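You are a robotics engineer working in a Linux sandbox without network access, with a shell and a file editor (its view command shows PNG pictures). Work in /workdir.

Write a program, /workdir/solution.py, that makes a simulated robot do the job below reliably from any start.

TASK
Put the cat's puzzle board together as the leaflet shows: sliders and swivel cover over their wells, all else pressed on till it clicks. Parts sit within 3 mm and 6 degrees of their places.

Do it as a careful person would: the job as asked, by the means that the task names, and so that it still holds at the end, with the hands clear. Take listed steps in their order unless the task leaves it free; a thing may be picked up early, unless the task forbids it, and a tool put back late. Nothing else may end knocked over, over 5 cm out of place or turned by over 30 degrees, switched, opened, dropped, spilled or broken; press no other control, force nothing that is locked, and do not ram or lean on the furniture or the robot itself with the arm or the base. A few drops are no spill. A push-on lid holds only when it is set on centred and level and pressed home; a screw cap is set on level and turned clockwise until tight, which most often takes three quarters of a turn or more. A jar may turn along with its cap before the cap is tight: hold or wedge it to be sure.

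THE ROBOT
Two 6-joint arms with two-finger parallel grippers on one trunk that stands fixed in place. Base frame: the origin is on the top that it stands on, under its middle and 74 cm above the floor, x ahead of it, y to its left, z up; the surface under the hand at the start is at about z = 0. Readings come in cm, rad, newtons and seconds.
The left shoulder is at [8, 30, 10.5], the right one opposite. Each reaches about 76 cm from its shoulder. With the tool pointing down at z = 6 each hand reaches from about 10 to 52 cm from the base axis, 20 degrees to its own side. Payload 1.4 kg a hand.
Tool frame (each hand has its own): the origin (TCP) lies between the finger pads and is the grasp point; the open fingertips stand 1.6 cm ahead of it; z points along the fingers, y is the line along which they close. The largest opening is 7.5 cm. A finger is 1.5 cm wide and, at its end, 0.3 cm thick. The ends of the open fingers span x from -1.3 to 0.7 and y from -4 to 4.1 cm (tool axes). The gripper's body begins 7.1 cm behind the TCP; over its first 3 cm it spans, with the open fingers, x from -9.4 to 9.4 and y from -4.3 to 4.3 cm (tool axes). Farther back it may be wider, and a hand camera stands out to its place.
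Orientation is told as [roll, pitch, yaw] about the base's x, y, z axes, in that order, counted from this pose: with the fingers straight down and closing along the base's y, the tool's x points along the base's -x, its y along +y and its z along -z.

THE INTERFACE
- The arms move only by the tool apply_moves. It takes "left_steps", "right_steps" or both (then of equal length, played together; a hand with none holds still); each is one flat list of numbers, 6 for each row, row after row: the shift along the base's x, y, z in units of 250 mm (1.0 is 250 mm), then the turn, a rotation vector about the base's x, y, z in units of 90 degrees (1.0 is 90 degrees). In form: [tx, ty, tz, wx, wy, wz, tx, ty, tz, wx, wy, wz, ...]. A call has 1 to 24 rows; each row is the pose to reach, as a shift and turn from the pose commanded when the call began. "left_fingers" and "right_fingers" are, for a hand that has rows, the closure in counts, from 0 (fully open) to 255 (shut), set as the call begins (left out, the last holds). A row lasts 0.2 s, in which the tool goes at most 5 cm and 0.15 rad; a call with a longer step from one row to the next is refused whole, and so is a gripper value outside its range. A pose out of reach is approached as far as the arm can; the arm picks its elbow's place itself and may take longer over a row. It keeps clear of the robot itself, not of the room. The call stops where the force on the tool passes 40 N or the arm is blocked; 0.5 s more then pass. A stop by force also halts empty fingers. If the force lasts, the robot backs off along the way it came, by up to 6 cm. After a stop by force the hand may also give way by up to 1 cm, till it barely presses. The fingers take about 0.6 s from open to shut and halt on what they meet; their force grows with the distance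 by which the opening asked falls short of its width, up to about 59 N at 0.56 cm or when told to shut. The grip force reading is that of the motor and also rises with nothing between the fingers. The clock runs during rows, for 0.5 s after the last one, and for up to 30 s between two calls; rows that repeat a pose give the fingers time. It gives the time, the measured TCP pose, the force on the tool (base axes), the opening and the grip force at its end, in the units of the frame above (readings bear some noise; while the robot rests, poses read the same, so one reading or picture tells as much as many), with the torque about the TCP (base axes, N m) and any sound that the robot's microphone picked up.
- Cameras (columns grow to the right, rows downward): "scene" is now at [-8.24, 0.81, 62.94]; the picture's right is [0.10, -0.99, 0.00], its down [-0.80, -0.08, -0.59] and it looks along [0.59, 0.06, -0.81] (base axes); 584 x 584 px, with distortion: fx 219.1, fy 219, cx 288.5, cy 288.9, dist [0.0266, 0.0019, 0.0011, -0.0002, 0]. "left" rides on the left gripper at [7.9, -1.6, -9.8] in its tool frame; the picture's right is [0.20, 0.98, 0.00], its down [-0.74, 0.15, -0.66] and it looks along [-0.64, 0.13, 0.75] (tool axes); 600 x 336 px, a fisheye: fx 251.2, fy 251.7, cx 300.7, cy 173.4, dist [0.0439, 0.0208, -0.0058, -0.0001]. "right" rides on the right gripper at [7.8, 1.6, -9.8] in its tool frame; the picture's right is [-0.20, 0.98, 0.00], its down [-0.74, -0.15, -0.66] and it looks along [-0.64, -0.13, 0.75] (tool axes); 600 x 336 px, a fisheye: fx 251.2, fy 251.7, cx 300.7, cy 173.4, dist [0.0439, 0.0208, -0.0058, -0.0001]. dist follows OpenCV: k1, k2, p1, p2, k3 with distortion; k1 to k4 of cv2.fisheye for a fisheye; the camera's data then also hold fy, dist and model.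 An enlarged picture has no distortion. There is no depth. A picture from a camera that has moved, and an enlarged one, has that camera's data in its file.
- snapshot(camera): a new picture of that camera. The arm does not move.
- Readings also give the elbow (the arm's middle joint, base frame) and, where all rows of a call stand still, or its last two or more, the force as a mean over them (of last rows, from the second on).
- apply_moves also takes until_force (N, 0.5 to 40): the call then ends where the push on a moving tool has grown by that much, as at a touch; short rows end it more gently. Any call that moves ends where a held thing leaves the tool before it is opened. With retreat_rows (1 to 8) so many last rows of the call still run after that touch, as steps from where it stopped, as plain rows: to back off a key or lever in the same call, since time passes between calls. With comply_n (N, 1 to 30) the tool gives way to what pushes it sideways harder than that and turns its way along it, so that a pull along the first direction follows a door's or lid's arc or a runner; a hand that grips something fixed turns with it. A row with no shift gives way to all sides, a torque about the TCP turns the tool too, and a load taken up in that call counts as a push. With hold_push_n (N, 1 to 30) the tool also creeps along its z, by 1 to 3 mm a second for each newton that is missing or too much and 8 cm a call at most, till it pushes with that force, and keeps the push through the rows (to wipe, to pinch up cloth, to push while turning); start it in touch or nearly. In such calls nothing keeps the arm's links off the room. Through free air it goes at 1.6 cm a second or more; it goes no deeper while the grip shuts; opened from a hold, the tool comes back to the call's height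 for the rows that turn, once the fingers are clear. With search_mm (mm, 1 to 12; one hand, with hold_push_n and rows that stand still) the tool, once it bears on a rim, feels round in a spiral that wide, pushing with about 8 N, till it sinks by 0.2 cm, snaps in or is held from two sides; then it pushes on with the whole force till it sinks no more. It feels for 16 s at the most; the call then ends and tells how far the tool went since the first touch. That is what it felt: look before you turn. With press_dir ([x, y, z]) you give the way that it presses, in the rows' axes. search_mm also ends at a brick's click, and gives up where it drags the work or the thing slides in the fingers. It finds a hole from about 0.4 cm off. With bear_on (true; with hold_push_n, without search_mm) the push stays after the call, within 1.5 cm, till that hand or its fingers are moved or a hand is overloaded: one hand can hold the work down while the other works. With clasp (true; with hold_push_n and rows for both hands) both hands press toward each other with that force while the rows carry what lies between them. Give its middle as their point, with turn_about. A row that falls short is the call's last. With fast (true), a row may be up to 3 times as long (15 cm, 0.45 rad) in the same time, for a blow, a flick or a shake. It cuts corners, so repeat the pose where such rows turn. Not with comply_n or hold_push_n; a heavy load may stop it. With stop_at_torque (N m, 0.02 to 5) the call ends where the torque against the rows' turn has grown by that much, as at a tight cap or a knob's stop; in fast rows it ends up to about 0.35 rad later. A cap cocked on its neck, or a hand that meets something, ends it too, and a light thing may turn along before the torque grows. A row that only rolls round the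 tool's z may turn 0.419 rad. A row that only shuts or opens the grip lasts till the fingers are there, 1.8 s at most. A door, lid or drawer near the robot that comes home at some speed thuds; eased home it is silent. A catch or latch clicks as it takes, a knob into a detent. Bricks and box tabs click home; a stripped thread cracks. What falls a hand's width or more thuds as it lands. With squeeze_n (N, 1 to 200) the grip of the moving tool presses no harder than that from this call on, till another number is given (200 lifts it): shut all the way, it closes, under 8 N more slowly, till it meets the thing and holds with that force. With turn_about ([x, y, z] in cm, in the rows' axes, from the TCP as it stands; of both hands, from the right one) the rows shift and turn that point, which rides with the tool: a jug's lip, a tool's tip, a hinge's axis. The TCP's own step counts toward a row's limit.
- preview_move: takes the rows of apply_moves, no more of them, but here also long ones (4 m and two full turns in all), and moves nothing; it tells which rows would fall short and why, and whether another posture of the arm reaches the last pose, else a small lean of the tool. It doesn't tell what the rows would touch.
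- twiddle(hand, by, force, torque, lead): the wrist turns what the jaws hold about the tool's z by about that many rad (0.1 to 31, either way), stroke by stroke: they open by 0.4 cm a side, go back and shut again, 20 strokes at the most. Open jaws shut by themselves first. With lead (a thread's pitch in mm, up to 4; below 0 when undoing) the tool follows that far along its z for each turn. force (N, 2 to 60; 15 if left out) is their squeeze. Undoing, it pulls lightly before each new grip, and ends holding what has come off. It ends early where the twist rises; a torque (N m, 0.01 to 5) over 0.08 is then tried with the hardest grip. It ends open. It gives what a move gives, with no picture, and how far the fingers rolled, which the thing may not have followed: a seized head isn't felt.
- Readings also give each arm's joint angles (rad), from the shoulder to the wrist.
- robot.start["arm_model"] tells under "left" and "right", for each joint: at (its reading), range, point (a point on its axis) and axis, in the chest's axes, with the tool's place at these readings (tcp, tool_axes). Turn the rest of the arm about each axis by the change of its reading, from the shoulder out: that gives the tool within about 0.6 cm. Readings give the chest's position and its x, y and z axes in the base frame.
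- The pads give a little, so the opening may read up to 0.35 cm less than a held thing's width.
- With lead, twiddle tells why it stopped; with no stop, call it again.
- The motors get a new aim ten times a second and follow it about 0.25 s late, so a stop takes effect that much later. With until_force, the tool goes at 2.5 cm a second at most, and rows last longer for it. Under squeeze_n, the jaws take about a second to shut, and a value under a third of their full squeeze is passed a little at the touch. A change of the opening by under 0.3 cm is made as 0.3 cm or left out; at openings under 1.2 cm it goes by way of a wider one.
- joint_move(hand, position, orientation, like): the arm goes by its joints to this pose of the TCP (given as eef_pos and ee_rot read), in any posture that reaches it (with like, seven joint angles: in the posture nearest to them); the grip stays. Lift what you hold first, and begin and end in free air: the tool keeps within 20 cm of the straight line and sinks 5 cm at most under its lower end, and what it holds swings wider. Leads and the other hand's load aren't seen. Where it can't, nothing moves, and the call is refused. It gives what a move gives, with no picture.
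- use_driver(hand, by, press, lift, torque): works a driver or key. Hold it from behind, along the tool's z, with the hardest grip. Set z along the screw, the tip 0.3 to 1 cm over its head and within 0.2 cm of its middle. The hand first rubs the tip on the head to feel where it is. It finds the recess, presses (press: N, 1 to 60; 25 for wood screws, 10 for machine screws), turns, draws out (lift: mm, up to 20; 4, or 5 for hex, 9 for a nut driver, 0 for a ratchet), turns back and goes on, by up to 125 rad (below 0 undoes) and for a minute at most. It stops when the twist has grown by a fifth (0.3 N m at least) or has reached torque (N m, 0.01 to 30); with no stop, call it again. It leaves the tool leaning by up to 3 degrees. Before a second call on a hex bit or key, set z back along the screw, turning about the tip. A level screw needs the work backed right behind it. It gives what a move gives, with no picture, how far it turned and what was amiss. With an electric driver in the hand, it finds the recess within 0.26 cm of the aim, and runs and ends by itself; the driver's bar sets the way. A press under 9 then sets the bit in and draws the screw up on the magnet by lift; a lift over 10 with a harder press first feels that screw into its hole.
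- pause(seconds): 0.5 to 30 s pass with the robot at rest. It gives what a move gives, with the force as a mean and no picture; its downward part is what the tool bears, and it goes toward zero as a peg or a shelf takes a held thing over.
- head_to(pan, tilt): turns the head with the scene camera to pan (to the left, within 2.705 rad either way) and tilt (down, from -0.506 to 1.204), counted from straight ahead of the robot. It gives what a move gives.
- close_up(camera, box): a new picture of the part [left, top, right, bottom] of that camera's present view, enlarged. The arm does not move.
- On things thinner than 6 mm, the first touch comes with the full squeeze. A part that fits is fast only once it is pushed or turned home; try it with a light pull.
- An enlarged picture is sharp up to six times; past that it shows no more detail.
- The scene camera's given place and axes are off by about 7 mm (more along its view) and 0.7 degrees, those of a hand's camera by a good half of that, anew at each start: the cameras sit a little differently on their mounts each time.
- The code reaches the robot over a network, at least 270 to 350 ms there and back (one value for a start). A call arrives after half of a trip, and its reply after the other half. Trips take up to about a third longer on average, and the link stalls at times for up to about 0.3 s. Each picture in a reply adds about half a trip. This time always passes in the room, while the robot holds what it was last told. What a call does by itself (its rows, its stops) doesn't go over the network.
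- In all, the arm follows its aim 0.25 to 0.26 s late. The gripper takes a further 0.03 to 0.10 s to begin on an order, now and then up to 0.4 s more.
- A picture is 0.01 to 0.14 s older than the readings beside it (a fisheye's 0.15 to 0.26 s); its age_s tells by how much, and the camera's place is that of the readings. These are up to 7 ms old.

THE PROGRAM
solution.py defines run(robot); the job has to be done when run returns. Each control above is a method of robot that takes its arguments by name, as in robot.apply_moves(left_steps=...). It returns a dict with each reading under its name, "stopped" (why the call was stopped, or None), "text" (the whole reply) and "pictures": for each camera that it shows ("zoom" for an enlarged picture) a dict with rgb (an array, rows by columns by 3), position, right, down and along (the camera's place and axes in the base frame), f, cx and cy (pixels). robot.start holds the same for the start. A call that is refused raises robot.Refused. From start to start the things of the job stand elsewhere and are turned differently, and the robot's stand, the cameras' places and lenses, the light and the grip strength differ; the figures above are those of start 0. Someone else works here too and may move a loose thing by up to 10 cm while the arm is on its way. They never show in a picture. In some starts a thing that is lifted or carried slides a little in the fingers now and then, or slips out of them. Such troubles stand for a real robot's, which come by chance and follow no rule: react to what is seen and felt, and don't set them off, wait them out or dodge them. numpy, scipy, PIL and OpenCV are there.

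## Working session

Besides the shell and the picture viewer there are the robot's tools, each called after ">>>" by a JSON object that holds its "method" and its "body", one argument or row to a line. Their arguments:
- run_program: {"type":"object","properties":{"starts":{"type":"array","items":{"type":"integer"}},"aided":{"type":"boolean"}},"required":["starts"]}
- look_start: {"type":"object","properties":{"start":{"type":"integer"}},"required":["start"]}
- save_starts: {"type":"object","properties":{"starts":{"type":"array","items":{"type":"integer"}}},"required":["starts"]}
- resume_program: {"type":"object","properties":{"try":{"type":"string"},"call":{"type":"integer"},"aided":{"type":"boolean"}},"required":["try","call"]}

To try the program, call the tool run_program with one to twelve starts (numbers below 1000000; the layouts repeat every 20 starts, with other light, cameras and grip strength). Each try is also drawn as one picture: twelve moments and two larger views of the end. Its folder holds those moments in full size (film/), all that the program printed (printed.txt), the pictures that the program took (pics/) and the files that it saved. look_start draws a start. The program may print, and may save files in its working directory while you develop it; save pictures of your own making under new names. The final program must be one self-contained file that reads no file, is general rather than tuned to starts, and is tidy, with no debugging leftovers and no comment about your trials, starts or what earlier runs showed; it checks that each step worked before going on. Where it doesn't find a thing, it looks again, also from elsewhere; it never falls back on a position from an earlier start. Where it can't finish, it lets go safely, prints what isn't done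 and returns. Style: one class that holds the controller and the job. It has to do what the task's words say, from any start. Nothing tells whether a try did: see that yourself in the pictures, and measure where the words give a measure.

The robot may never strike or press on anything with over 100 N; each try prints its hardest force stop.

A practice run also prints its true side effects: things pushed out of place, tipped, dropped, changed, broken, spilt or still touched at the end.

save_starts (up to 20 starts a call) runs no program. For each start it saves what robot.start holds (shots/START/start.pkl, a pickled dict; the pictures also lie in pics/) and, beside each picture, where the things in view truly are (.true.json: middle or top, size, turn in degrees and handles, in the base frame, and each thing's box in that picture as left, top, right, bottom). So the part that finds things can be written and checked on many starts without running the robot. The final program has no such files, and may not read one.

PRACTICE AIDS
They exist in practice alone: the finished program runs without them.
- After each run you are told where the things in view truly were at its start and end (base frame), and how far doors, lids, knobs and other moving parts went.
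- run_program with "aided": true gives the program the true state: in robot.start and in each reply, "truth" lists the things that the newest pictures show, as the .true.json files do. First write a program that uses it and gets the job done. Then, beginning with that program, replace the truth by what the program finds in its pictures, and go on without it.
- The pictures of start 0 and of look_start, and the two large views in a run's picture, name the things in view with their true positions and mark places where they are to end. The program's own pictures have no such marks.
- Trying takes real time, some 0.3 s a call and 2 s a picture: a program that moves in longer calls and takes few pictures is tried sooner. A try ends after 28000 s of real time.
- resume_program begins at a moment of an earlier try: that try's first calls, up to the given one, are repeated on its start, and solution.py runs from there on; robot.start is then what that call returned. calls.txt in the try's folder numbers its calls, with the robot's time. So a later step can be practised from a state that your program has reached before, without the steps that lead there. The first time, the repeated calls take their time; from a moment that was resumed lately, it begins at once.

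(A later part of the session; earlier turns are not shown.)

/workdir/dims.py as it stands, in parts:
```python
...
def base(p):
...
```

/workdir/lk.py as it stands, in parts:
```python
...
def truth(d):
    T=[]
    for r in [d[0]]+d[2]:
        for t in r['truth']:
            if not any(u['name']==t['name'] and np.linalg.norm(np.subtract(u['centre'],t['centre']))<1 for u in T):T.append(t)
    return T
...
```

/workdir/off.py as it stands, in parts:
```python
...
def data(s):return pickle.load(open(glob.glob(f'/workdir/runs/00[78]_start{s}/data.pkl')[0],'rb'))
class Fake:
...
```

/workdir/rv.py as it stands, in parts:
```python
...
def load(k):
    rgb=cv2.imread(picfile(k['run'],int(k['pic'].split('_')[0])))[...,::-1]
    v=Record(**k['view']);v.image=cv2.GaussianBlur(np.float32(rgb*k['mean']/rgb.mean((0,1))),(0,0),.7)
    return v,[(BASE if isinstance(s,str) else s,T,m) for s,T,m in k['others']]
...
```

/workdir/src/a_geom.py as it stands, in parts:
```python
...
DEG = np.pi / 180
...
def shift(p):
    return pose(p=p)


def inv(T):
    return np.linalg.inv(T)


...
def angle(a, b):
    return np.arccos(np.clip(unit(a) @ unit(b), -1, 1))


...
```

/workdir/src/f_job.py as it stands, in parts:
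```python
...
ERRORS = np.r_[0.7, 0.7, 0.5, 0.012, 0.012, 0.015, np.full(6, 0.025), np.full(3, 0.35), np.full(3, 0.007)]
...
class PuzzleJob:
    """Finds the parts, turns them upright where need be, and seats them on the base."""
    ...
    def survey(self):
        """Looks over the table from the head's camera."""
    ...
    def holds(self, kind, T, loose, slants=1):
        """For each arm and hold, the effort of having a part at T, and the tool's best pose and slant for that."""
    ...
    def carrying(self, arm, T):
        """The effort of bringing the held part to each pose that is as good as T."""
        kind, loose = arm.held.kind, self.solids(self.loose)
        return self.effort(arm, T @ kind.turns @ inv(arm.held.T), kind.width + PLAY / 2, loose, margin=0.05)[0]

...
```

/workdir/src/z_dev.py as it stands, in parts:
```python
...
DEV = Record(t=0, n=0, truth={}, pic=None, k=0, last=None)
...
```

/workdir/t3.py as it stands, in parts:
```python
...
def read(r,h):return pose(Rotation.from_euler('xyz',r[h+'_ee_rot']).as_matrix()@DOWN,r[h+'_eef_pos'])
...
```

```bash
cd /workdir && ./lg 013_start6 20 100 | grep -v "^ " | head -80
```

```text
[23|63] sag 0.17 [34.7 -28.05 2.1 ] err [0.3 -0.1 -0.2] true tilt 0
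[23|63] plan slider direct 0.4 best 0.4 1 pick 0.1 (0.0 0.3) lean 10 None
[25|70] locate right green match 0.87 share 1.00 surprise [2.1 1.7 -0.7] mm [-0.1 0.1 -0. ] deg
[26|74] at grasp [0.4 -1.1 16.1] mm [-0. -0.2 0.3] deg None [-0.2, -0.5, 1.4]
[27|76] at grasp [-0.2 1.2 0.1] mm [-0.3 0.4 -0.1] deg None [0.0, 0.0, 0.8]
[28|77] gripped slider 1.51
[30|79] locate right green match 0.89 share 0.76 surprise [0.8 0.1 -0.1] mm [-0.8 -0.6 -0.2] deg
[32|84] locate right white match 0.98 share 0.78 surprise [-0.5 1.6 0.8] mm [0.2 -0.1 0.2] deg
[33|84] locate right green match 1.00 share 0.74 surprise [0.1 0. -0.1] mm [-0.2 0.2 0.4] deg
[33|84] off [-0.6 -1.8 33.1] mm [-0.3 0.3 0.3] deg in base [-0.68 -6.86 4.81]
[35|86] locate right white match 0.98 share 0.77 surprise [0.4 0.5 0.3] mm [0.1 -0.1 -0. ] deg
[36|86] locate right green match 0.99 share 0.76 surprise [0.1 -0. -0. ] mm [0.1 0. -0.1] deg
[36|86] off [-0.3 -0.6 17.7] mm [0.1 0.3 0.1] deg in base [-0.79 -6.82 3.27]
[38|89] locate right white match 0.98 share 0.75 surprise [-0.5 1.1 0.7] mm [0.1 -0.1 0.1] deg
[39|89] locate right green match 0.99 share 0.76 surprise [0. -0. -0.] mm [-0. 0. -0.] deg
[39|89] off [0.5 -0.9 11.8] mm [0. 0.1 -0. ] deg in base [-0.76 -6.74 2.68]
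[40|93] lowered [0.4 0.9 0.2] mm [0.1 -0.1 -0.1] deg [2.5, 4.4, 5.7]
[41|93] locate right white match 0.95 share 0.73 surprise [-0.3 1.1 -0. ] mm [0. -0. 0.1] deg
[42|93] locate right green match 0.90 share 0.66 surprise [0.7 -0.1 0.5] mm [0.1 -3.2 -0.8] deg
[42|93] off [1.3 0.2 0.9] mm [0.3 -3.3 -0.9] deg in base [-0.86 -6.74 1.58]
[45|97] locate right white match 0.99 share 0.83 surprise [-0.3 0.5 0.4] mm [0.1 -0. 0.1] deg
[46|97] measure slider m0.98 [0.5 -0.2 2.5] mm [4. -2.8 -1.7] deg
[46|97] SETBACK the slider isn't down in its seat
[51|108] base match 1.00 [0.1 -0. 0. ] mm [0. 0. 0.] deg
[58|138] sag 0.19 [41.15 -26.84 2.09] err [0.3 -0. -0.2] true tilt 0
[58|138] plan slider direct 3.1 best 3.1 1 pick 0.1 (0.0 2.2) lean 10 None
[60|143] locate right green match 0.93 share 1.00 surprise [-0.1 2. 0.8] mm [0. 0.7 0.2] deg
[61|146] at grasp [0.7 -0.2 15.6] mm [-0. -0.1 0.1] deg None [0.4, 0.1, 0.5]
[62|148] at grasp [-0.2 0.8 0.3] mm [0. -0. 0.1] deg None [-0.2, -0.7, 0.9]
[63|149] gripped slider 1.51
[65|151] locate right green match 0.99 share 0.72 surprise [1.1 0.7 -0.1] mm [0.1 -0.7 -0. ] deg
[67|156] locate right white match 0.98 share 0.45 surprise [1.1 -0.6 -0.1] mm [-0.1 0. -0. ] deg
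[68|156] locate right green match 0.85 share 0.72 surprise [-0.1 -0.2 0.2] mm [-0.2 -0.2 -0.1] deg
[68|156] off [0.9 -0. 33.7] mm [-0.1 -0.6 -0.3] deg in base [-0.86 -6.73 4.87]
[70|159] locate right white match 0.98 share 0.44 surprise [0.4 -1.2 -2.2] mm [-0.3 0.2 -0.1] deg
[71|159] locate right green match 0.90 share 0.71 surprise [-0. 0. 0.1] mm [-0.4 0.3 -0.1] deg
[71|159] off [0.5 -0.1 30.6] mm [0.4 -0.6 -0. ] deg in base [-0.82 -6.77 4.56]
[72|162] said: stopped in row 5 (right hand): the force on the tool passed its limit at 43 N (the readings are from after the stop); the commanded pose is now the measure
[73|162] locate right white match 0.99 share 0.46 surprise [0.5 -0.7 -1.5] mm [-0.3 0.1 -0.1] deg
[74|162] locate right green match 0.89 share 0.72 surprise [-0. -0.1 0. ] mm [-0.1 -0.1 -0.1] deg
[74|162] off [0.7 -0.1 30.7] mm [1.1 -1. -0.2] deg in base [-0.8 -6.75 4.57]
[75|166] said: stopped in row 8 (right hand): touch
[75|166] lowered [-0.7 0.3 31. ] mm [0.4 -0.5 -0.3] deg [-0.7, -1.9, 12.4]
[76|166] locate right white match 0.98 share 0.45 surprise [0.1 -0.5 -1.3] mm [-0.2 0.1 0. ] deg
[77|166] locate right green match 0.88 share 0.72 surprise [0. 0.1 -0.1] mm [-0. -0.1 -0. ] deg
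[77|166] off [0.9 0.1 30.6] mm [0.3 -0.6 -0.4] deg in base [-0.84 -6.73 4.56]
[79|169] locate right white match 0.98 share 0.44 surprise [0. -0.8 -2.1] mm [-0.3 0.2 0. ] deg
[80|169] locate right green match 0.90 share 0.72 surprise [0. 0.1 -0. ] mm [0.2 -0.1 -0. ] deg
[80|169] off [0.9 0.4 30.4] mm [0. -0.3 -0.2] deg in base [-0.87 -6.72 4.53]
[82|172] locate right white match 0.20 share 0.43 surprise [0.3 0.2 2.3] mm [0.3 -0.1 -0.3] deg
[82|172] SETBACK the base isn't seen where it was
[85|178] locate right green match 0.99 share 0.72 surprise [-0. -0.1 -0.1] mm [0.4 -0.1 0.3] deg
[87|181] set down [-0.3 0.5 16.1] mm [-0. 0.1 -0.1] deg None [0.6, 0.1, -0.2]
[93|191] base match 1.00 [-0. -0. 0.] mm [0. 0. -0.] deg
[100|226] sag -0.04 [15.04 -13.5 1.59] err [0.4 -0.3 0.1] true tilt 0
[100|226] plan slider direct 3.8 best 3.8 1 pick 0.1 (0.0 2.8) lean 11 None
```

```bash
cd /workdir && cat > tr.py <<'E'
import sys,pickle
def stream(f):
    f=open(f,'rb');C=[]
    try:
        while 1:C.append(pickle.load(f))
    except EOFError:return C
if __name__=='__main__':
    C=stream(f'/workdir/runs/{sys.argv[1]}/calls.pkl')
    for n in sys.argv[3:]:
        for t in C[int(n)-1][2].get('truth') or []:
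            if any(k in t['name'] for k in sys.argv[2].split(',')): print(n,{k:v for k,v in t.items() if k not in('box','size','handles')})
E
python3 tr.py 013_start6 slider,base 39 42 46 51; sed -n '/^\[46|/,/^\[58|/p' runs/013_start6/log.txt | cut -c1-150 | grep -i "slider\|scan"
```

```text
39 {'name': 'cat puzzle base', 'centre': [34.9, 3.2, 2.0], 'yaw': -90.0, 'tilt': 0, 'foot_top_z': [0.0, 4.0]}
39 {'name': 'green slider', 'centre': [40.3, -27.8, 2.3], 'yaw': 180.0, 'tilt': 0, 'foot_top_z': [0.8, 3.8]}
39 {'name': 'green slider', 'centre': [28.1, 3.9, 4.4], 'yaw': -90.0, 'tilt': 1, 'foot_top_z': [2.9, 6.0]}
39 {'name': 'slider board', 'centre': [39.0, -28.5, 0.4], 'yaw': -90.0, 'tilt': 0, 'foot_top_z': [0.0, 0.8]}
42 {'name': 'cat puzzle base', 'centre': [34.9, 3.2, 2.0], 'yaw': -90.0, 'tilt': 0, 'foot_top_z': [0.0, 4.0]}
42 {'name': 'green slider', 'centre': [40.3, -27.8, 2.3], 'yaw': 180.0, 'tilt': 0, 'foot_top_z': [0.8, 3.8]}
42 {'name': 'green slider', 'centre': [28.1, 4.0, 3.3], 'yaw': -90.0, 'tilt': 0, 'foot_top_z': [1.8, 4.8]}
42 {'name': 'slider board', 'centre': [39.0, -28.5, 0.4], 'yaw': -90.0, 'tilt': 0, 'foot_top_z': [0.0, 0.8]}
46 {'name': 'cat puzzle base', 'centre': [34.9, 3.2, 2.0], 'yaw': -90.0, 'tilt': 0, 'foot_top_z': [0.0, 4.0]}
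46 {'name': 'green slider', 'centre': [40.3, -27.8, 2.3], 'yaw': 180.0, 'tilt': 0, 'foot_top_z': [0.8, 3.8]}
46 {'name': 'green slider', 'centre': [28.1, 4.0, 3.3], 'yaw': -90.0, 'tilt': 0, 'foot_top_z': [1.8, 4.8]}
46 {'name': 'slider board', 'centre': [39.0, -28.5, 0.4], 'yaw': -90.0, 'tilt': 0, 'foot_top_z': [0.0, 0.8]}
51 {'name': 'cat puzzle base', 'centre': [34.9, 3.2, 2.0], 'yaw': -90.0, 'tilt': 0, 'foot_top_z': [0.0, 4.0]}
51 {'name': 'green slider', 'centre': [40.3, -27.8, 2.3], 'yaw': 180.0, 'tilt': 0, 'foot_top_z': [0.8, 3.8]}
51 {'name': 'green slider', 'centre': [28.1, 4.0, 3.3], 'yaw': -90.0, 'tilt': 0, 'foot_top_z': [1.8, 4.8]}
[46|97] measure slider m0.98 [ 0.5 -0.2  2.5] mm [ 4.  -2.8 -1.7] deg
[46|97] SETBACK the slider isn't down in its seat
[53|108] scan 
    slider [28.4  4.8  4.1] tilt 113 m0.86 sh1.00 sc0.97 ld0.03 [1.23] err [-0.2 -0.2  0.8] true tilt 0 
[53|108] scan 
[53|108] scan 
    slider [ 41.1 -26.8   2. ] tilt 0 m0.98 sh1.00 sc1.10 ld1.10 [1.32, 1.43, 1.32] err [ 0.3  0.  -0.3] true tilt 0 
[56|131] scan 
    slider [ 41.1 -26.8   2. ] tilt 0 m0.93 sh1.00 sc1.10 ld1.10 [1.35, 1.34, 1.41] err [ 0.3 -0.  -0.3] true tilt 0 
[58|138] scan 
```

```bash
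cd /workdir && ./lg 013_start6 100 400 | grep "SETBACK\|plan\|measure\|DONE\|set down" | head -30; echo; ./lg 013_start9 150 260 | grep -v "^ [^p]\|^ peg" | head -50
```

```text
[100|226] plan slider direct 3.8 best 3.8 1 pick 0.1 (0.0 2.8) lean 11 None
[104|238] SETBACK the fingers are held up above the slider
[115|276] plan slider direct 3.8 best 3.8 1 pick 0.0 (0.0 3.0) lean 10 None
[139|310] SETBACK the base isn't seen where it was
[144|321] set down [-0.8 0.8 4.9] mm [-0.3 0. -0.2] deg None [0.7, 1.1, 1.7]
[156|360] plan slider direct 4.1 best 4.1 0 pick 0.4 (0.0 3.1) lean 19 None
[181|419] said: stopped in row 5 (left hand): the force on the tool passed its limit at 41 N (the readings are from after the stop); the commanded pose is now the measure
[196|435] said: stopped in row 8 (left hand): the force on the tool passed its limit at 43 N (the readings are from after the stop); the commanded pose is now the measure
[208|448] said: stopped in row 7 (left hand): the force on the tool passed its limit at 42 N (the readings are from after the stop); the commanded pose is now the measure
[232|473] said: stopped in row 3 (left hand): the force on the tool passed its limit at 46 N (the readings are from after the stop); the commanded pose is now the measure
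[244|484] said: stopped in row 4 (left hand): the force on the tool passed its limit at 53 N (the readings are from after the stop); the commanded pose is now the measure
[247|487] SETBACK the slider doesn't go into its seat
[253|501] set down [-2.1 -4.9 5.1] mm [-1.7 0.7 0.2] deg None [-0.1, 0.9, 5.6]
[265|539] plan slider direct 1.9 best 1.9 0 pick 0.4 (0.0 1.6) lean 27 None
[296|590] said: stopped in row 5 (left hand): the force on the tool passed its limit at 54 N (the readings are from after the stop); the commanded pose is now the measure
[347|631] SETBACK the slider doesn't go into its seat
[348|633] SETBACK the slider can't be set down as it is held
[349|635] SETBACK the slider can't be set down as it is held
[350|637] SETBACK the slider can't be set down as it is held
[351|639] SETBACK the slider can't be set down as it is held
[352|641] SETBACK the slider can't be set down as it is held
[353|643] SETBACK the slider can't be set down as it is held

[150|299] at grasp [1.4 0.3 0.6] mm [-0. -0. -0.] deg None [-0.4, -0.8, 1.9]
[151|301] gripped swivel cover 1.5
[153|302] locate right yellow match 0.98 share 0.81 surprise [0.5 -0.3 -0.4] mm [0.2 1.1 -0.4] deg
[155|306] locate right white match 0.92 share 0.59 surprise [-1.1 -0.7 -1.2] mm [-0.3 0.2 0.1] deg
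[156|306] locate right yellow match 0.97 share 0.81 surprise [-0. 0. 0.] mm [-0. 0. 0.] deg
[156|306] off [0.1 1.8 45. ] mm [0.7 -0.2 0.2] deg in base [10.74 -7.23 6.04]
[158|309] locate right white match 0.91 share 0.57 surprise [-0.8 -0.7 -1.1] mm [-0.2 0.1 0. ] deg
[159|309] locate right yellow match 0.97 share 0.81 surprise [-0.1 -0. 0.1] mm [-0.1 -0.1 -0. ] deg
[159|309] off [-0.1 -0.7 34. ] mm [-0.3 -0.2 -0.1] deg in base [10.97 -7.21 4.88]
[161|312] locate right white match 0.92 share 0.54 surprise [-0.1 -1.4 -1.3] mm [-0.2 0.2 -0. ] deg
[162|312] locate right yellow match 0.96 share 0.81 surprise [-0. 0. 0.] mm [-0. -0. -0.] deg
[162|312] off [0. 0. 27.2] mm [-0.4 0.1 -0.1] deg in base [10.88 -7.2 4.2 ]
[163|316] lowered [0.2 0.3 -0. ] mm [0.2 0.1 -0.2] deg [0.3, 1.1, 2.9]
[164|316] locate right white match 0.81 share 0.46 surprise [-0.2 -0.8 -1.2] mm [-0.2 0.2 -0. ] deg
[165|316] locate right yellow match 0.97 share 0.78 surprise [0.1 -0. 0. ] mm [0.1 0.1 0.1] deg
[165|316] off [0.2 0. 0.2] mm [0.3 0.3 -0. ] deg in base [10.89 -7.17 1.52]
[168|321] locate right white match 0.91 share 0.55 surprise [-0.8 -0.3 -0.7] mm [-0.1 0.1 0.1] deg
[169|321] measure swivel cover m0.97 [-0.2 0.1 0.2] mm [-0.2 -0.1 -0.2] deg
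[169|321] DONE swivel cover
 pin cap [39.3 -37.3 0.9] tilt 90 m0.72 sh1.00 sc0.87 ld0.15 [0.97, 1.24, 0.97] err [-0.9 -0.3 -0.1] true tilt 90
 pin cap [39.2 -37.4 0.9] tilt 90 m0.79 sh1.00 sc0.88 ld0.17 [1.11, 0.95, 1.25] err [-0.9 -0.4 -0.1] true tilt 90
[173|332] sag 0.09 [39.21 -37.39 0.92] err [-0.9 -0.4 -0.1] true tilt 90
[173|332] plan pin cap direct 8.0 best 6.0 1 pick 1.6 (0.6 0.0) lean 43 (array([35., -25., 1.]), (1.0))
[175|339] locate right black match 0.81 share 1.00 surprise [-2.7 3.5 -4.4] mm [2.5 0.7 -0.3] deg
[176|342] at grasp [-0.3 0.7 15.5] mm [-0.1 -0.2 0. ] deg None [-1.4, 1.1, 4.4]
[177|344] at grasp [-0.7 1.2 13.7] mm [1. 0.2 -0.6] deg None [0.7, -3.3, 22.3]
[177|344] SETBACK the fingers are held up above the pin cap
[181|350] base match 1.00 [0.1 -0. -0. ] mm [0. 0. 0.] deg
 pin cap [39.6 -37.2 1. ] tilt 90 m0.72 sh1.00 sc0.84 ld0.05 [1.04] err [-0.6 -0.2 -0. ] true tilt 90
 pin cap [39.3 -37.5 1.1] tilt 89 m0.79 sh1.00 sc0.93 ld0.13 [1.24, 1.02] err [-0.8 -0.5 0.1] true tilt 90
 pin cap [39.4 -37.4 1. ] tilt 89 m0.91 sh1.00 sc0.90 ld0.12 [1.19, 1.18, 1.01] err [-0.8 -0.4 -0. ] true tilt 90
[187|372] sag 0.05 [39.37 -37.4 0.97] err [-0.8 -0.4 -0. ] true tilt 90
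[187|372] plan pin cap direct 7.9 best 5.9 1 pick 1.5 (0.6 0.0) lean 42 (array([35., -25., 1.]), (1.0))
[189|380] locate right black match 0.82 share 1.00 surprise [-3.3 2.6 -3.3] mm [2.4 0.4 -0.1] deg
[190|383] at grasp [-0.8 1.6 17.2] mm [-0.1 -0.2 0.1] deg None [0.4, -0.6, 1.3]
[191|385] said: stopped in row 6 (right hand): touch
[191|385] at grasp [0.9 1.4 17.7] mm [1.5 0.1 -0.9] deg stopped in row 6 (right hand): touch[0.0, -0.5, 2.9]
[191|385] SETBACK the fingers are held up above the pin cap
[195|391] base match 1.00 [-0. -0. -0.] mm [0. 0. 0.] deg
 pin cap [39.6 -37.2 1. ] tilt 90 m0.73 sh1.00 sc0.85 ld0.03 [1.05] err [-0.6 -0.2 -0. ] true tilt 90
 pin cap [39.5 -37.4 0.9] tilt 88 m0.95 sh1.00 sc0.96 ld0.13 [1.33, 1.04] err [-0.6 -0.4 -0.1] true tilt 90
 pin cap [39.5 -37.3 1. ] tilt 88 m0.73 sh1.00 sc0.88 ld0.14 [1.01, 1.22, 1.03] err [-0.7 -0.2 0. ] true tilt 90
[201|414] sag 0.01 [39.47 -37.25 1.02] err [-0.7 -0.2 0. ] true tilt 90
[201|414] plan pin cap direct 7.9 best 5.9 1 pick 1.4 (0.6 0.0) lean 41 (array([35., -25., 1.]), (1.0))
[204|424] locate right black match 0.86 share 1.00 surprise [-3.5 0.5 -2.7] mm [2.1 0.3 -0. ] deg
[205|428] at grasp [-0.1 1.2 18.2] mm [-0.3 -0.1 -0. ] deg None [0.6, 1.0, 1.5]
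[206|430] said: stopped in row 6 (right hand): touch
[206|430] at grasp [0.6 2.4 17.7] mm [1.8 0.3 -1.1] deg stopped in row 6 (right hand): touch[-3.2, 2.9, 2.8]
[206|430] SETBACK the fingers are held up above the pin cap
[210|435] base match 1.00 [-0. 0. -0.] mm [0. 0. 0.] deg
```

```bash
cd /workdir && n=$(grep "DONE tunnel" runs/013_start3/log.txt | sed 's/\[\([0-9]*\).*/\1/'); ./lg 013_start3 $n $((n+75)) | grep -v "^ [^t]\|locate left white" | head -50; grep -c SETBACK runs/013_start3/log.txt;  grep "SETBACK" runs/013_start3/log.txt | head -5
```

```text
[361|630] measure tunnel m0.90 [0.2 0.1 -0.1] mm [-1.1 1.3 0.1] deg
[361|630] DONE tunnel
[366|646] locate left dark match 1.00 share 0.21 surprise [3.6 -3. 4.9] mm [-0.3 0.1 -0. ] deg
[366|646] locate left dark match 0.96 share 0.33 surprise [0.1 -0.1 0.1] mm [0.2 0.3 -0.1] deg
[368|651] locate left dark match 0.97 share 0.33 surprise [0.1 0.1 -0. ] mm [-0.1 0.1 -0.1] deg
[370|657] errors left [-0.3 -1. -0. 0.9 -0.4 -0. -0.1 -0.2 -0.2 -0.1 1.3 -0.2 -0. -2.3 -0.2 -1.2 0.7 0.3]
 teal pot [38.9 17.1 4.2] tilt 0 m0.95 sh1.00 sc1.18 ld0.48 [1.64, 1.41, 1.36] err [-0.4 0. 0.4] true tilt 0 
 teal pot [38.9 17.2 4.2] tilt 0 m0.96 sh1.00 sc1.16 ld0.50 [1.47, 1.51, 1.4] err [-0.3 0.1 0.4] true tilt 0 
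[375|673] sag -0.46 [38.94 17.23 4.23] err [-0.3 0.1 0.4] true tilt 0
[375|673] plan teal pot direct 0.5 best 0.5 0 pick 0.1 (0.0 0.4) lean 10 None
[377|678] locate left teal match 0.92 share 1.00 surprise [-0.4 0.9 -0.7] mm [0.2 -0.1 0.1] deg
[378|681] at grasp [-0.9 0.7 15.3] mm [0.2 0.2 -0.2] deg None [0.6, 0.9, 1.6]
[379|683] at grasp [1.7 -0.5 0.1] mm [-0.1 0.1 0.2] deg None [0.1, -0.6, 0.5]
[380|685] gripped teal pot 4.59
[382|687] locate left teal match 0.93 share 0.91 surprise [0.8 -1.1 -1.9] mm [-0.1 -0.4 0.9] deg
[382|687] SETBACK the teal pot can't be set down as it is held
[386|696] locate left teal match 0.93 share 0.91 surprise [-0.2 -0. 0.1] mm [-0.1 0.1 0.8] deg
[388|701] said: stopped in row 8 (left hand): touch
[388|701] set down [-1. 1.5 2.7] mm [0.3 0.1 0.2] deg stopped in row 8 (left hand): touch[-0.5, 5.2, 0.3]
[394|712] base match 1.00 [0.1 0.1 -0. ] mm [0. 0. 0.] deg
 teal pot [14.9 -6.8 3.3] tilt 1 m0.97 sh1.00 sc0.91 ld0.19 [1.2] err [-0.3 -0.2 0.3] true tilt 0
[396|712] scan
 teal pot [15.2 -6.7 3.5] tilt 0 m0.97 sh1.00 sc1.08 ld0.41 [1.44, 1.18] err [0. -0.1 0.5] true tilt 0
 teal pot [15.2 -6.7 3.5] tilt 0 m0.94 sh1.00 sc1.11 ld0.47 [1.51, 1.55, 1.06] err [-0. -0.1 0.5] true tilt 0
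[401|736] sag -0.56 [15.17 -6.71 3.54] err [-0. -0.1 0.5] true tilt 0
[401|736] plan teal pot direct 1.0 best 1.0 0 pick 0.0 (0.0 0.4) lean 10 None
[406|752] locate left teal match 0.91 share 1.00 surprise [-2.5 0.5 -1.6] mm [-0.8 0.3 0.1] deg
[407|755] at grasp [0.4 0.5 15. ] mm [-0.1 -0.1 -0.1] deg None [0.6, -1.9, 0.4]
[408|756] at grasp [0.2 0.5 -0.4] mm [-0.1 -0.1 -0.1] deg None [0.2, 0.0, 2.2]
[409|758] gripped teal pot 4.52
[411|760] locate left teal match 0.97 share 0.89 surprise [0.5 -2. -1.5] mm [-0.4 -0.2 0.5] deg
[411|760] SETBACK the teal pot can't be set down as it is held
[414|765] locate left teal match 0.92 share 0.89 surprise [-0.1 -0. 0. ] mm [-0. 0.1 0.6] deg
[416|770] said: stopped in row 8 (left hand): touch
[416|770] set down [0.2 1.6 3.4] mm [0. -0.2 0. ] deg stopped in row 8 (left hand): touch[-0.4, 1.3, 1.5]
[422|780] base match 1.00 [0. 0. -0.] mm [0. 0. 0.] deg
 teal pot [14.9 -6.8 3.3] tilt 1 m0.98 sh1.00 sc0.93 ld0.20 [1.22] err [-0.3 -0.2 0.3] true tilt 0
[424|780] scan
 teal pot [15.1 -6.7 3.5] tilt 0 m0.97 sh1.00 sc1.08 ld0.40 [1.45, 1.18] err [-0. -0.1 0.5] true tilt 0
 teal pot [15.1 -6.7 3.5] tilt 0 m0.96 sh1.00 sc1.12 ld0.48 [1.48, 1.52, 1.17] err [-0.1 -0.1 0.5] true tilt 0
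[429|805] sag -0.57 [15.12 -6.66 3.55] err [-0.1 -0.1 0.5] true tilt 0
[429|805] plan teal pot direct 1.0 best 1.0 0 pick 0.0 (0.0 0.4) lean 10 None
[434|821] locate left teal match 0.99 share 1.00 surprise [-0.6 -0.3 -0.5] mm [-1.1 0.3 -0.2] deg
[435|824] at grasp [0.8 -1.1 14.4] mm [-0.3 -0.2 0. ] deg None [0.7, -4.0, 0.4]
[436|826] at grasp [-0.2 0.8 0.6] mm [-0.1 -0.3 0. ] deg None [-0.3, 0.1, 1.0]
12
[382|687] SETBACK the teal pot can't be set down as it is held
[411|760] SETBACK the teal pot can't be set down as it is held
[439|830] SETBACK the teal pot can't be set down as it is held
[467|900] SETBACK the teal pot can't be set down as it is held
[495|970] SETBACK the teal pot can't be set down as it is held
```

```bash
cd /workdir && cat off.py; python3 tr.py 013_start3 base 381; python3 tr.py 013_start9 cap,tunnel,board,base 175 171 172
```

```text
# offline: survey on recorded pictures with a kinematic stand-in, then plans
import sys,os,glob,pickle,time
exec(open('/workdir/solution.py').read())
def data(s):return pickle.load(open(glob.glob(f'/workdir/runs/00[78]_start{s}/data.pkl')[0],'rb'))
class Fake:
    def __init__(s,d):
        s.start,s.d,s.k=d[0],d,0;s.r=dict(d[0],stopped=None)
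    def apply_moves(s,**kw):
        for h in('left','right'):
            if h+'_steps' in kw:
                rows=np.reshape(kw[h+'_steps'],(-1,6))*ROW_UNITS;assert len(rows)<=24
                T=moved(pose(Rotation.from_euler('xyz',s.r[h+'_ee_rot']).as_matrix()@DOWN,s.r[h+'_eef_pos']),rows[-1])
                s.r[h+'_eef_pos']=T[:3,3];s.r[h+'_ee_rot']=Rotation.from_matrix(T[:3,:3]@DOWN).as_euler('xyz')
        return s.r
    def snapshot(s,camera):s.k=0;return s.d[2][0]
    def close_up(s,camera,box):s.k+=1;DEV.last=s.d[2][s.k]['truth'];DEV.truth.update({t['name']:t for t in DEV.last});return s.d[2][s.k]
keep=lambda *a:0
def log(*a):print(*a)
if __name__=='__main__':
  for s in map(int,sys.argv[1:]):
    j=PuzzleJob(Fake(data(s)));t=time.time();j.survey();print('time',time.time()-t)
    for st in j.steps:
        for p in j.of_kind(st.kind,Z)[:1]:
            t=time.time();j.plan(p,j.base@st.seat);print('   %.1fs'%(time.time()-t));j.loose=[x for x in j.loose if x is not p]
        st.done=True
381 {'name': 'cat puzzle base', 'centre': [36.8, -6.8, 2.0], 'yaw': -92.0, 'tilt': 0, 'foot_top_z': [0.0, 4.0]}
175 {'name': 'cat puzzle base', 'centre': [37.3, 6.7, 2.0], 'yaw': -95.0, 'tilt': 0, 'foot_top_z': [0.0, 4.0]}
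175 {'name': 'blue tunnel', 'centre': [51.7, -28.2, 3.1], 'yaw': -5.0, 'tilt': 9, 'foot_top_z': [0.0, 6.2]}
175 {'name': 'black pin cap', 'centre': [41.1, -35.5, 1.0], 'yaw': 180.0, 'tilt': 90, 'foot_top_z': [-0.2, 2.3]}
175 {'name': 'slider board', 'centre': [39.0, -23.5, 0.4], 'yaw': -90.0, 'tilt': 0, 'foot_top_z': [0.0, 0.8]}
171 {'name': 'cat puzzle base', 'centre': [37.3, 6.7, 2.0], 'yaw': -95.0, 'tilt': 0, 'foot_top_z': [0.0, 4.0]}
171 {'name': 'blue tunnel', 'centre': [51.7, -28.2, 3.1], 'yaw': -5.0, 'tilt': 9, 'foot_top_z': [0.0, 6.2]}
171 {'name': 'black pin cap', 'centre': [41.1, -35.5, 1.0], 'yaw': 180.0, 'tilt': 90, 'foot_top_z': [-0.2, 2.3]}
171 {'name': 'slider board', 'centre': [39.0, -23.5, 0.4], 'yaw': -90.0, 'tilt': 0, 'foot_top_z': [0.0, 0.8]}
172 {'name': 'cat puzzle base', 'centre': [37.3, 6.7, 2.0], 'yaw': -95.0, 'tilt': 0, 'foot_top_z': [0.0, 4.0]}
172 {'name': 'blue tunnel', 'centre': [51.7, -28.2, 3.1], 'yaw': -5.0, 'tilt': 9, 'foot_top_z': [0.0, 6.2]}
172 {'name': 'black pin cap', 'centre': [41.1, -35.5, 1.0], 'yaw': 180.0, 'tilt': 90, 'foot_top_z': [-0.2, 2.3]}
172 {'name': 'slider board', 'centre': [39.0, -23.5, 0.4], 'yaw': -90.0, 'tilt': 0, 'foot_top_z': [0.0, 0.8]}
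```

```bash
cd /workdir && cat > o6.py <<'E'
exec(open('/workdir/off.py').read().split("if __name__")[0])
def log(*a):pass
PuzzleJob.scan=lambda *a:0
for s in range(20):
    j=PuzzleJob(Fake(data(s)));j.survey()
    b=np.array(DEV.truth['cat puzzle base']['centre'][:2])-j.base[:2,3]
    o=[s]
    for T,n in zip(j.boards,('treat pot board','slider board')):
        o+=[(T[:2,3]+b-DEV.truth[n]['centre'][:2]).round(1),round(np.arctan2(T[1,0],T[0,0])/DEG)]
    c=DEV.truth.get('black pin cap');B=np.array(DEV.truth['slider board']['centre'])
    print(*o,'cap',(np.array(c['centre'])-B).round(1),c['tilt'],c['yaw'])
E
OMP_NUM_THREADS=1 python3 o6.py
```

```text
Traceback (most recent call last):
  File "/workdir/o6.py", line 9, in <module>
    o+=[(T[:2,3]+b-DEV.truth[n]['centre'][:2]).round(1),round(np.arctan2(T[1,0],T[0,0])/DEG)]
                   ~~~~~~~~~^^^
KeyError: 'slider board'
```

```bash
cd /workdir && sed -i "s/for T,n in zip(j.boards,('treat pot board','slider board')):/for T,n in zip(j.boards,('treat pot board',SB:=[k for k in DEV.truth if 'board' in k and 'pot' not in k][-1])):/; s/DEV.truth\['slider board'\]/DEV.truth[SB]/; s/j=PuzzleJob(Fake/DEV.truth={};j=PuzzleJob(Fake/" o6.py && OMP_NUM_THREADS=1 python3 o6.py 2>&1 | tail -22; python3 -c "
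import pickle;d=pickle.load(open('/workdir/runs/007_start0/data.pkl','rb'));print([t['name'] for t in d[2][0]['truth']])"
```

```text
Traceback (most recent call last):
  File "/workdir/o6.py", line 8, in <module>
    for T,n in zip(j.boards,('treat pot board',SB:=[k for k in DEV.truth if 'board' in k and 'pot' not in k][-1])):
                                                   ~~~~~~~~~~~~~~~~~~~~~~~~~~~~~~~~~~~~~~~~~~~~~~~~~~~~~~~~~^^^^
IndexError: list index out of range
['cat puzzle base', 'green slider', 'green slider', 'yellow swivel cover', 'teal treat pot', 'yellow treat pot', 'orange treat pot', 'purple peg', 'purple peg', 'purple peg', 'red stop block', 'blue tunnel', 'black pin cap', 'treat pot board']
```

```bash
cd /workdir && cat > o6.py <<'E'
exec(open('/workdir/off.py').read().split("if __name__")[0])
def log(*a):pass
PuzzleJob.scan=lambda *a:0
for s in range(20):
    d=data(s);j=PuzzleJob(Fake(d));j.survey()
    TR={t['name']:t for r in d[2] for t in r['truth']}
    b=np.array(TR['cat puzzle base']['centre'][:2])-j.base[:2,3]
    o=[s]
    for T,n in zip(j.boards,('treat pot board','slider board')):
        o+=[(T[:2,3]+b-TR[n]['centre'][:2]).round(1) if n in TR else None,round(np.arctan2(T[1,0],T[0,0])/DEG)]
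    c=TR['black pin cap'];B=np.r_[j.boards[1][:2,3]+b,0]
    print(*o,'cap',(np.array(c['centre'])-B).round(1),c['tilt'],c['yaw'])
E
OMP_NUM_THREADS=1 python3 o6.py 2>&1 | tail -22
```

```text
0 [-0.2 -0. ] 0 None 0 cap [-10.6  -9.8   1.8] 0 -69.0
1 [ 0.1 -0.1] 0 None 0 cap [-14.9  -0.9   1. ] 0 89.0
2 [-0.1 -0.1] 0 [0.3 0.1] 1 cap [-9.4 -9.6  1.8] 0 -73.0
3 None 1 [0.3 0.1] 1 cap [-0.1 13.1  1.2] 134 88.0
4 None 1 None 0 cap [-7.3 -1.6  1.8] 0 -77.0
5 None 0 [-0.2 -0.1] 0 cap [5.1 4.2 1.8] 0 179.0
6 None 0 None 1 cap [-13.5  -2.2   1. ] 90 82.0
7 [ 0.1 -0.2] 0 None 0 cap [-9.1 -9.4  1.8] 0 -111.0
8 [-0.2 -0.1] 0 None -2 cap [ 2.6 -9.3  1.8] 0 21.0
9 None -1 None -1 cap [  2.7 -12.    1. ] 90 180.0
10 None -2 None 0 cap [-7.8 -1.   1.8] 0 -174.0
11 None -1 None -1 cap [-8.2 -1.7  1.8] 0 -93.0
12 None -1 None 0 cap [-6.9 -2.6  1.8] 0 -37.0
13 None 0 [-0.2 -0.1] 0 cap [-11.9 -11.3   1. ] 90 0.0
14 [ 0.2 -0. ] 0 [-0.1 -0. ] 0 cap [ 7.1 -2.9  1.8] 0 104.0
15 None 0 None 0 cap [3.9 0.9 1.8] 0 166.0
16 None 0 None 0 cap [-10.1 -11.3   1. ] 90 178.0
17 None 0 None 0 cap [-7.6 -6.6  1.8] 0 119.0
18 None 0 [0.2 0. ] 0 cap [-10.6   0.7   1.8] 0 12.0
19 None 0 None 0 cap [-9.1 -1.8  1.8] 0 -136.0
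```

```bash
cd /workdir && cat > o7.py <<'E'
exec(open('/workdir/off.py').read().split("if __name__")[0])
np.set_printoptions(precision=2,suppress=True,linewidth=170)
def log(*a):pass
PuzzleJob.scan=lambda *a:0
j=PuzzleJob(Fake(data(3)));j.survey()
for s in j.steps[:6]:s.done=True
arm=j.arms[0];arm.errors=ERRORS*np.array([-0.3,-1.,-0.,0.9,-0.4,-0.,-0.1,-0.2,-0.2,-0.1,1.3,-0.2,-0.,-2.3,-0.2,-1.2,0.7,0.3])
st=j.steps[6];k=st.kind;seat=j.base@st.seat;print(seat[:3,3])
h=j.holds(k,seat,[])
print(h.cost[0]);print([round(angle(g[0,:3,2],-Z)/DEG) for g in k.grasps])
for i in range(len(k.grasps)):
    for dz in(0,-.3):
        arm.held=Record(kind=k,T=inv(shift(dz*Z)@k.grasps[i,0]))
        c=j.carrying(arm,seat);print(i,dz,c.min().round(2),end=' | ')
E
OMP_NUM_THREADS=1 python3 o7.py 2>&1 | tail -22
```

```text
[44.6   5.13  1.8 ]
[ inf  inf  inf  inf 1.78 1.09 0.83 0.6  0.39 0.2  0.22  inf 0.38 0.42 0.58 0.79 1.   1.26 1.92  inf  inf  inf  inf]
[130, 110, 90, 75, 60, 47, 41, 35, 28, 20, 10, 0, 10, 20, 28, 35, 41, 47, 60, 75, 90, 110, 130]
0 0 inf | 0 -0.3 inf | 1 0 inf | 1 -0.3 inf | 2 0 inf | 2 -0.3 inf | 3 0 inf | 3 -0.3 inf | 4 0 1.78 | 4 -0.3 1.78 | 5 0 1.09 | 5 -0.3 1.09 | 6 0 0.83 | 6 -0.3 0.83 | 7 0 0.6 | 7 -0.3 0.6 | 8 0 0.39 | 8 -0.3 0.39 | 9 0 0.2 | 9 -0.3 0.2 | 10 0 0.22 | 10 -0.3 0.19 | 11 0 inf | 11 -0.3 0.7 | 12 0 0.38 | 12 -0.3 0.38 | 13 0 0.42 | 13 -0.3 0.41 | 14 0 0.58 | 14 -0.3 0.58 | 15 0 0.79 | 15 -0.3 0.79 | 16 0 1.0 | 16 -0.3 1.0 | 17 0 1.26 | 17 -0.3 1.26 | 18 0 1.92 | 18 -0.3 1.92 | 19 0 inf | 19 -0.3 inf | 20 0 inf | 20 -0.3 inf | 21 0 inf | 21 -0.3 inf | 22 0 inf | 22 -0.3 inf | 
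```

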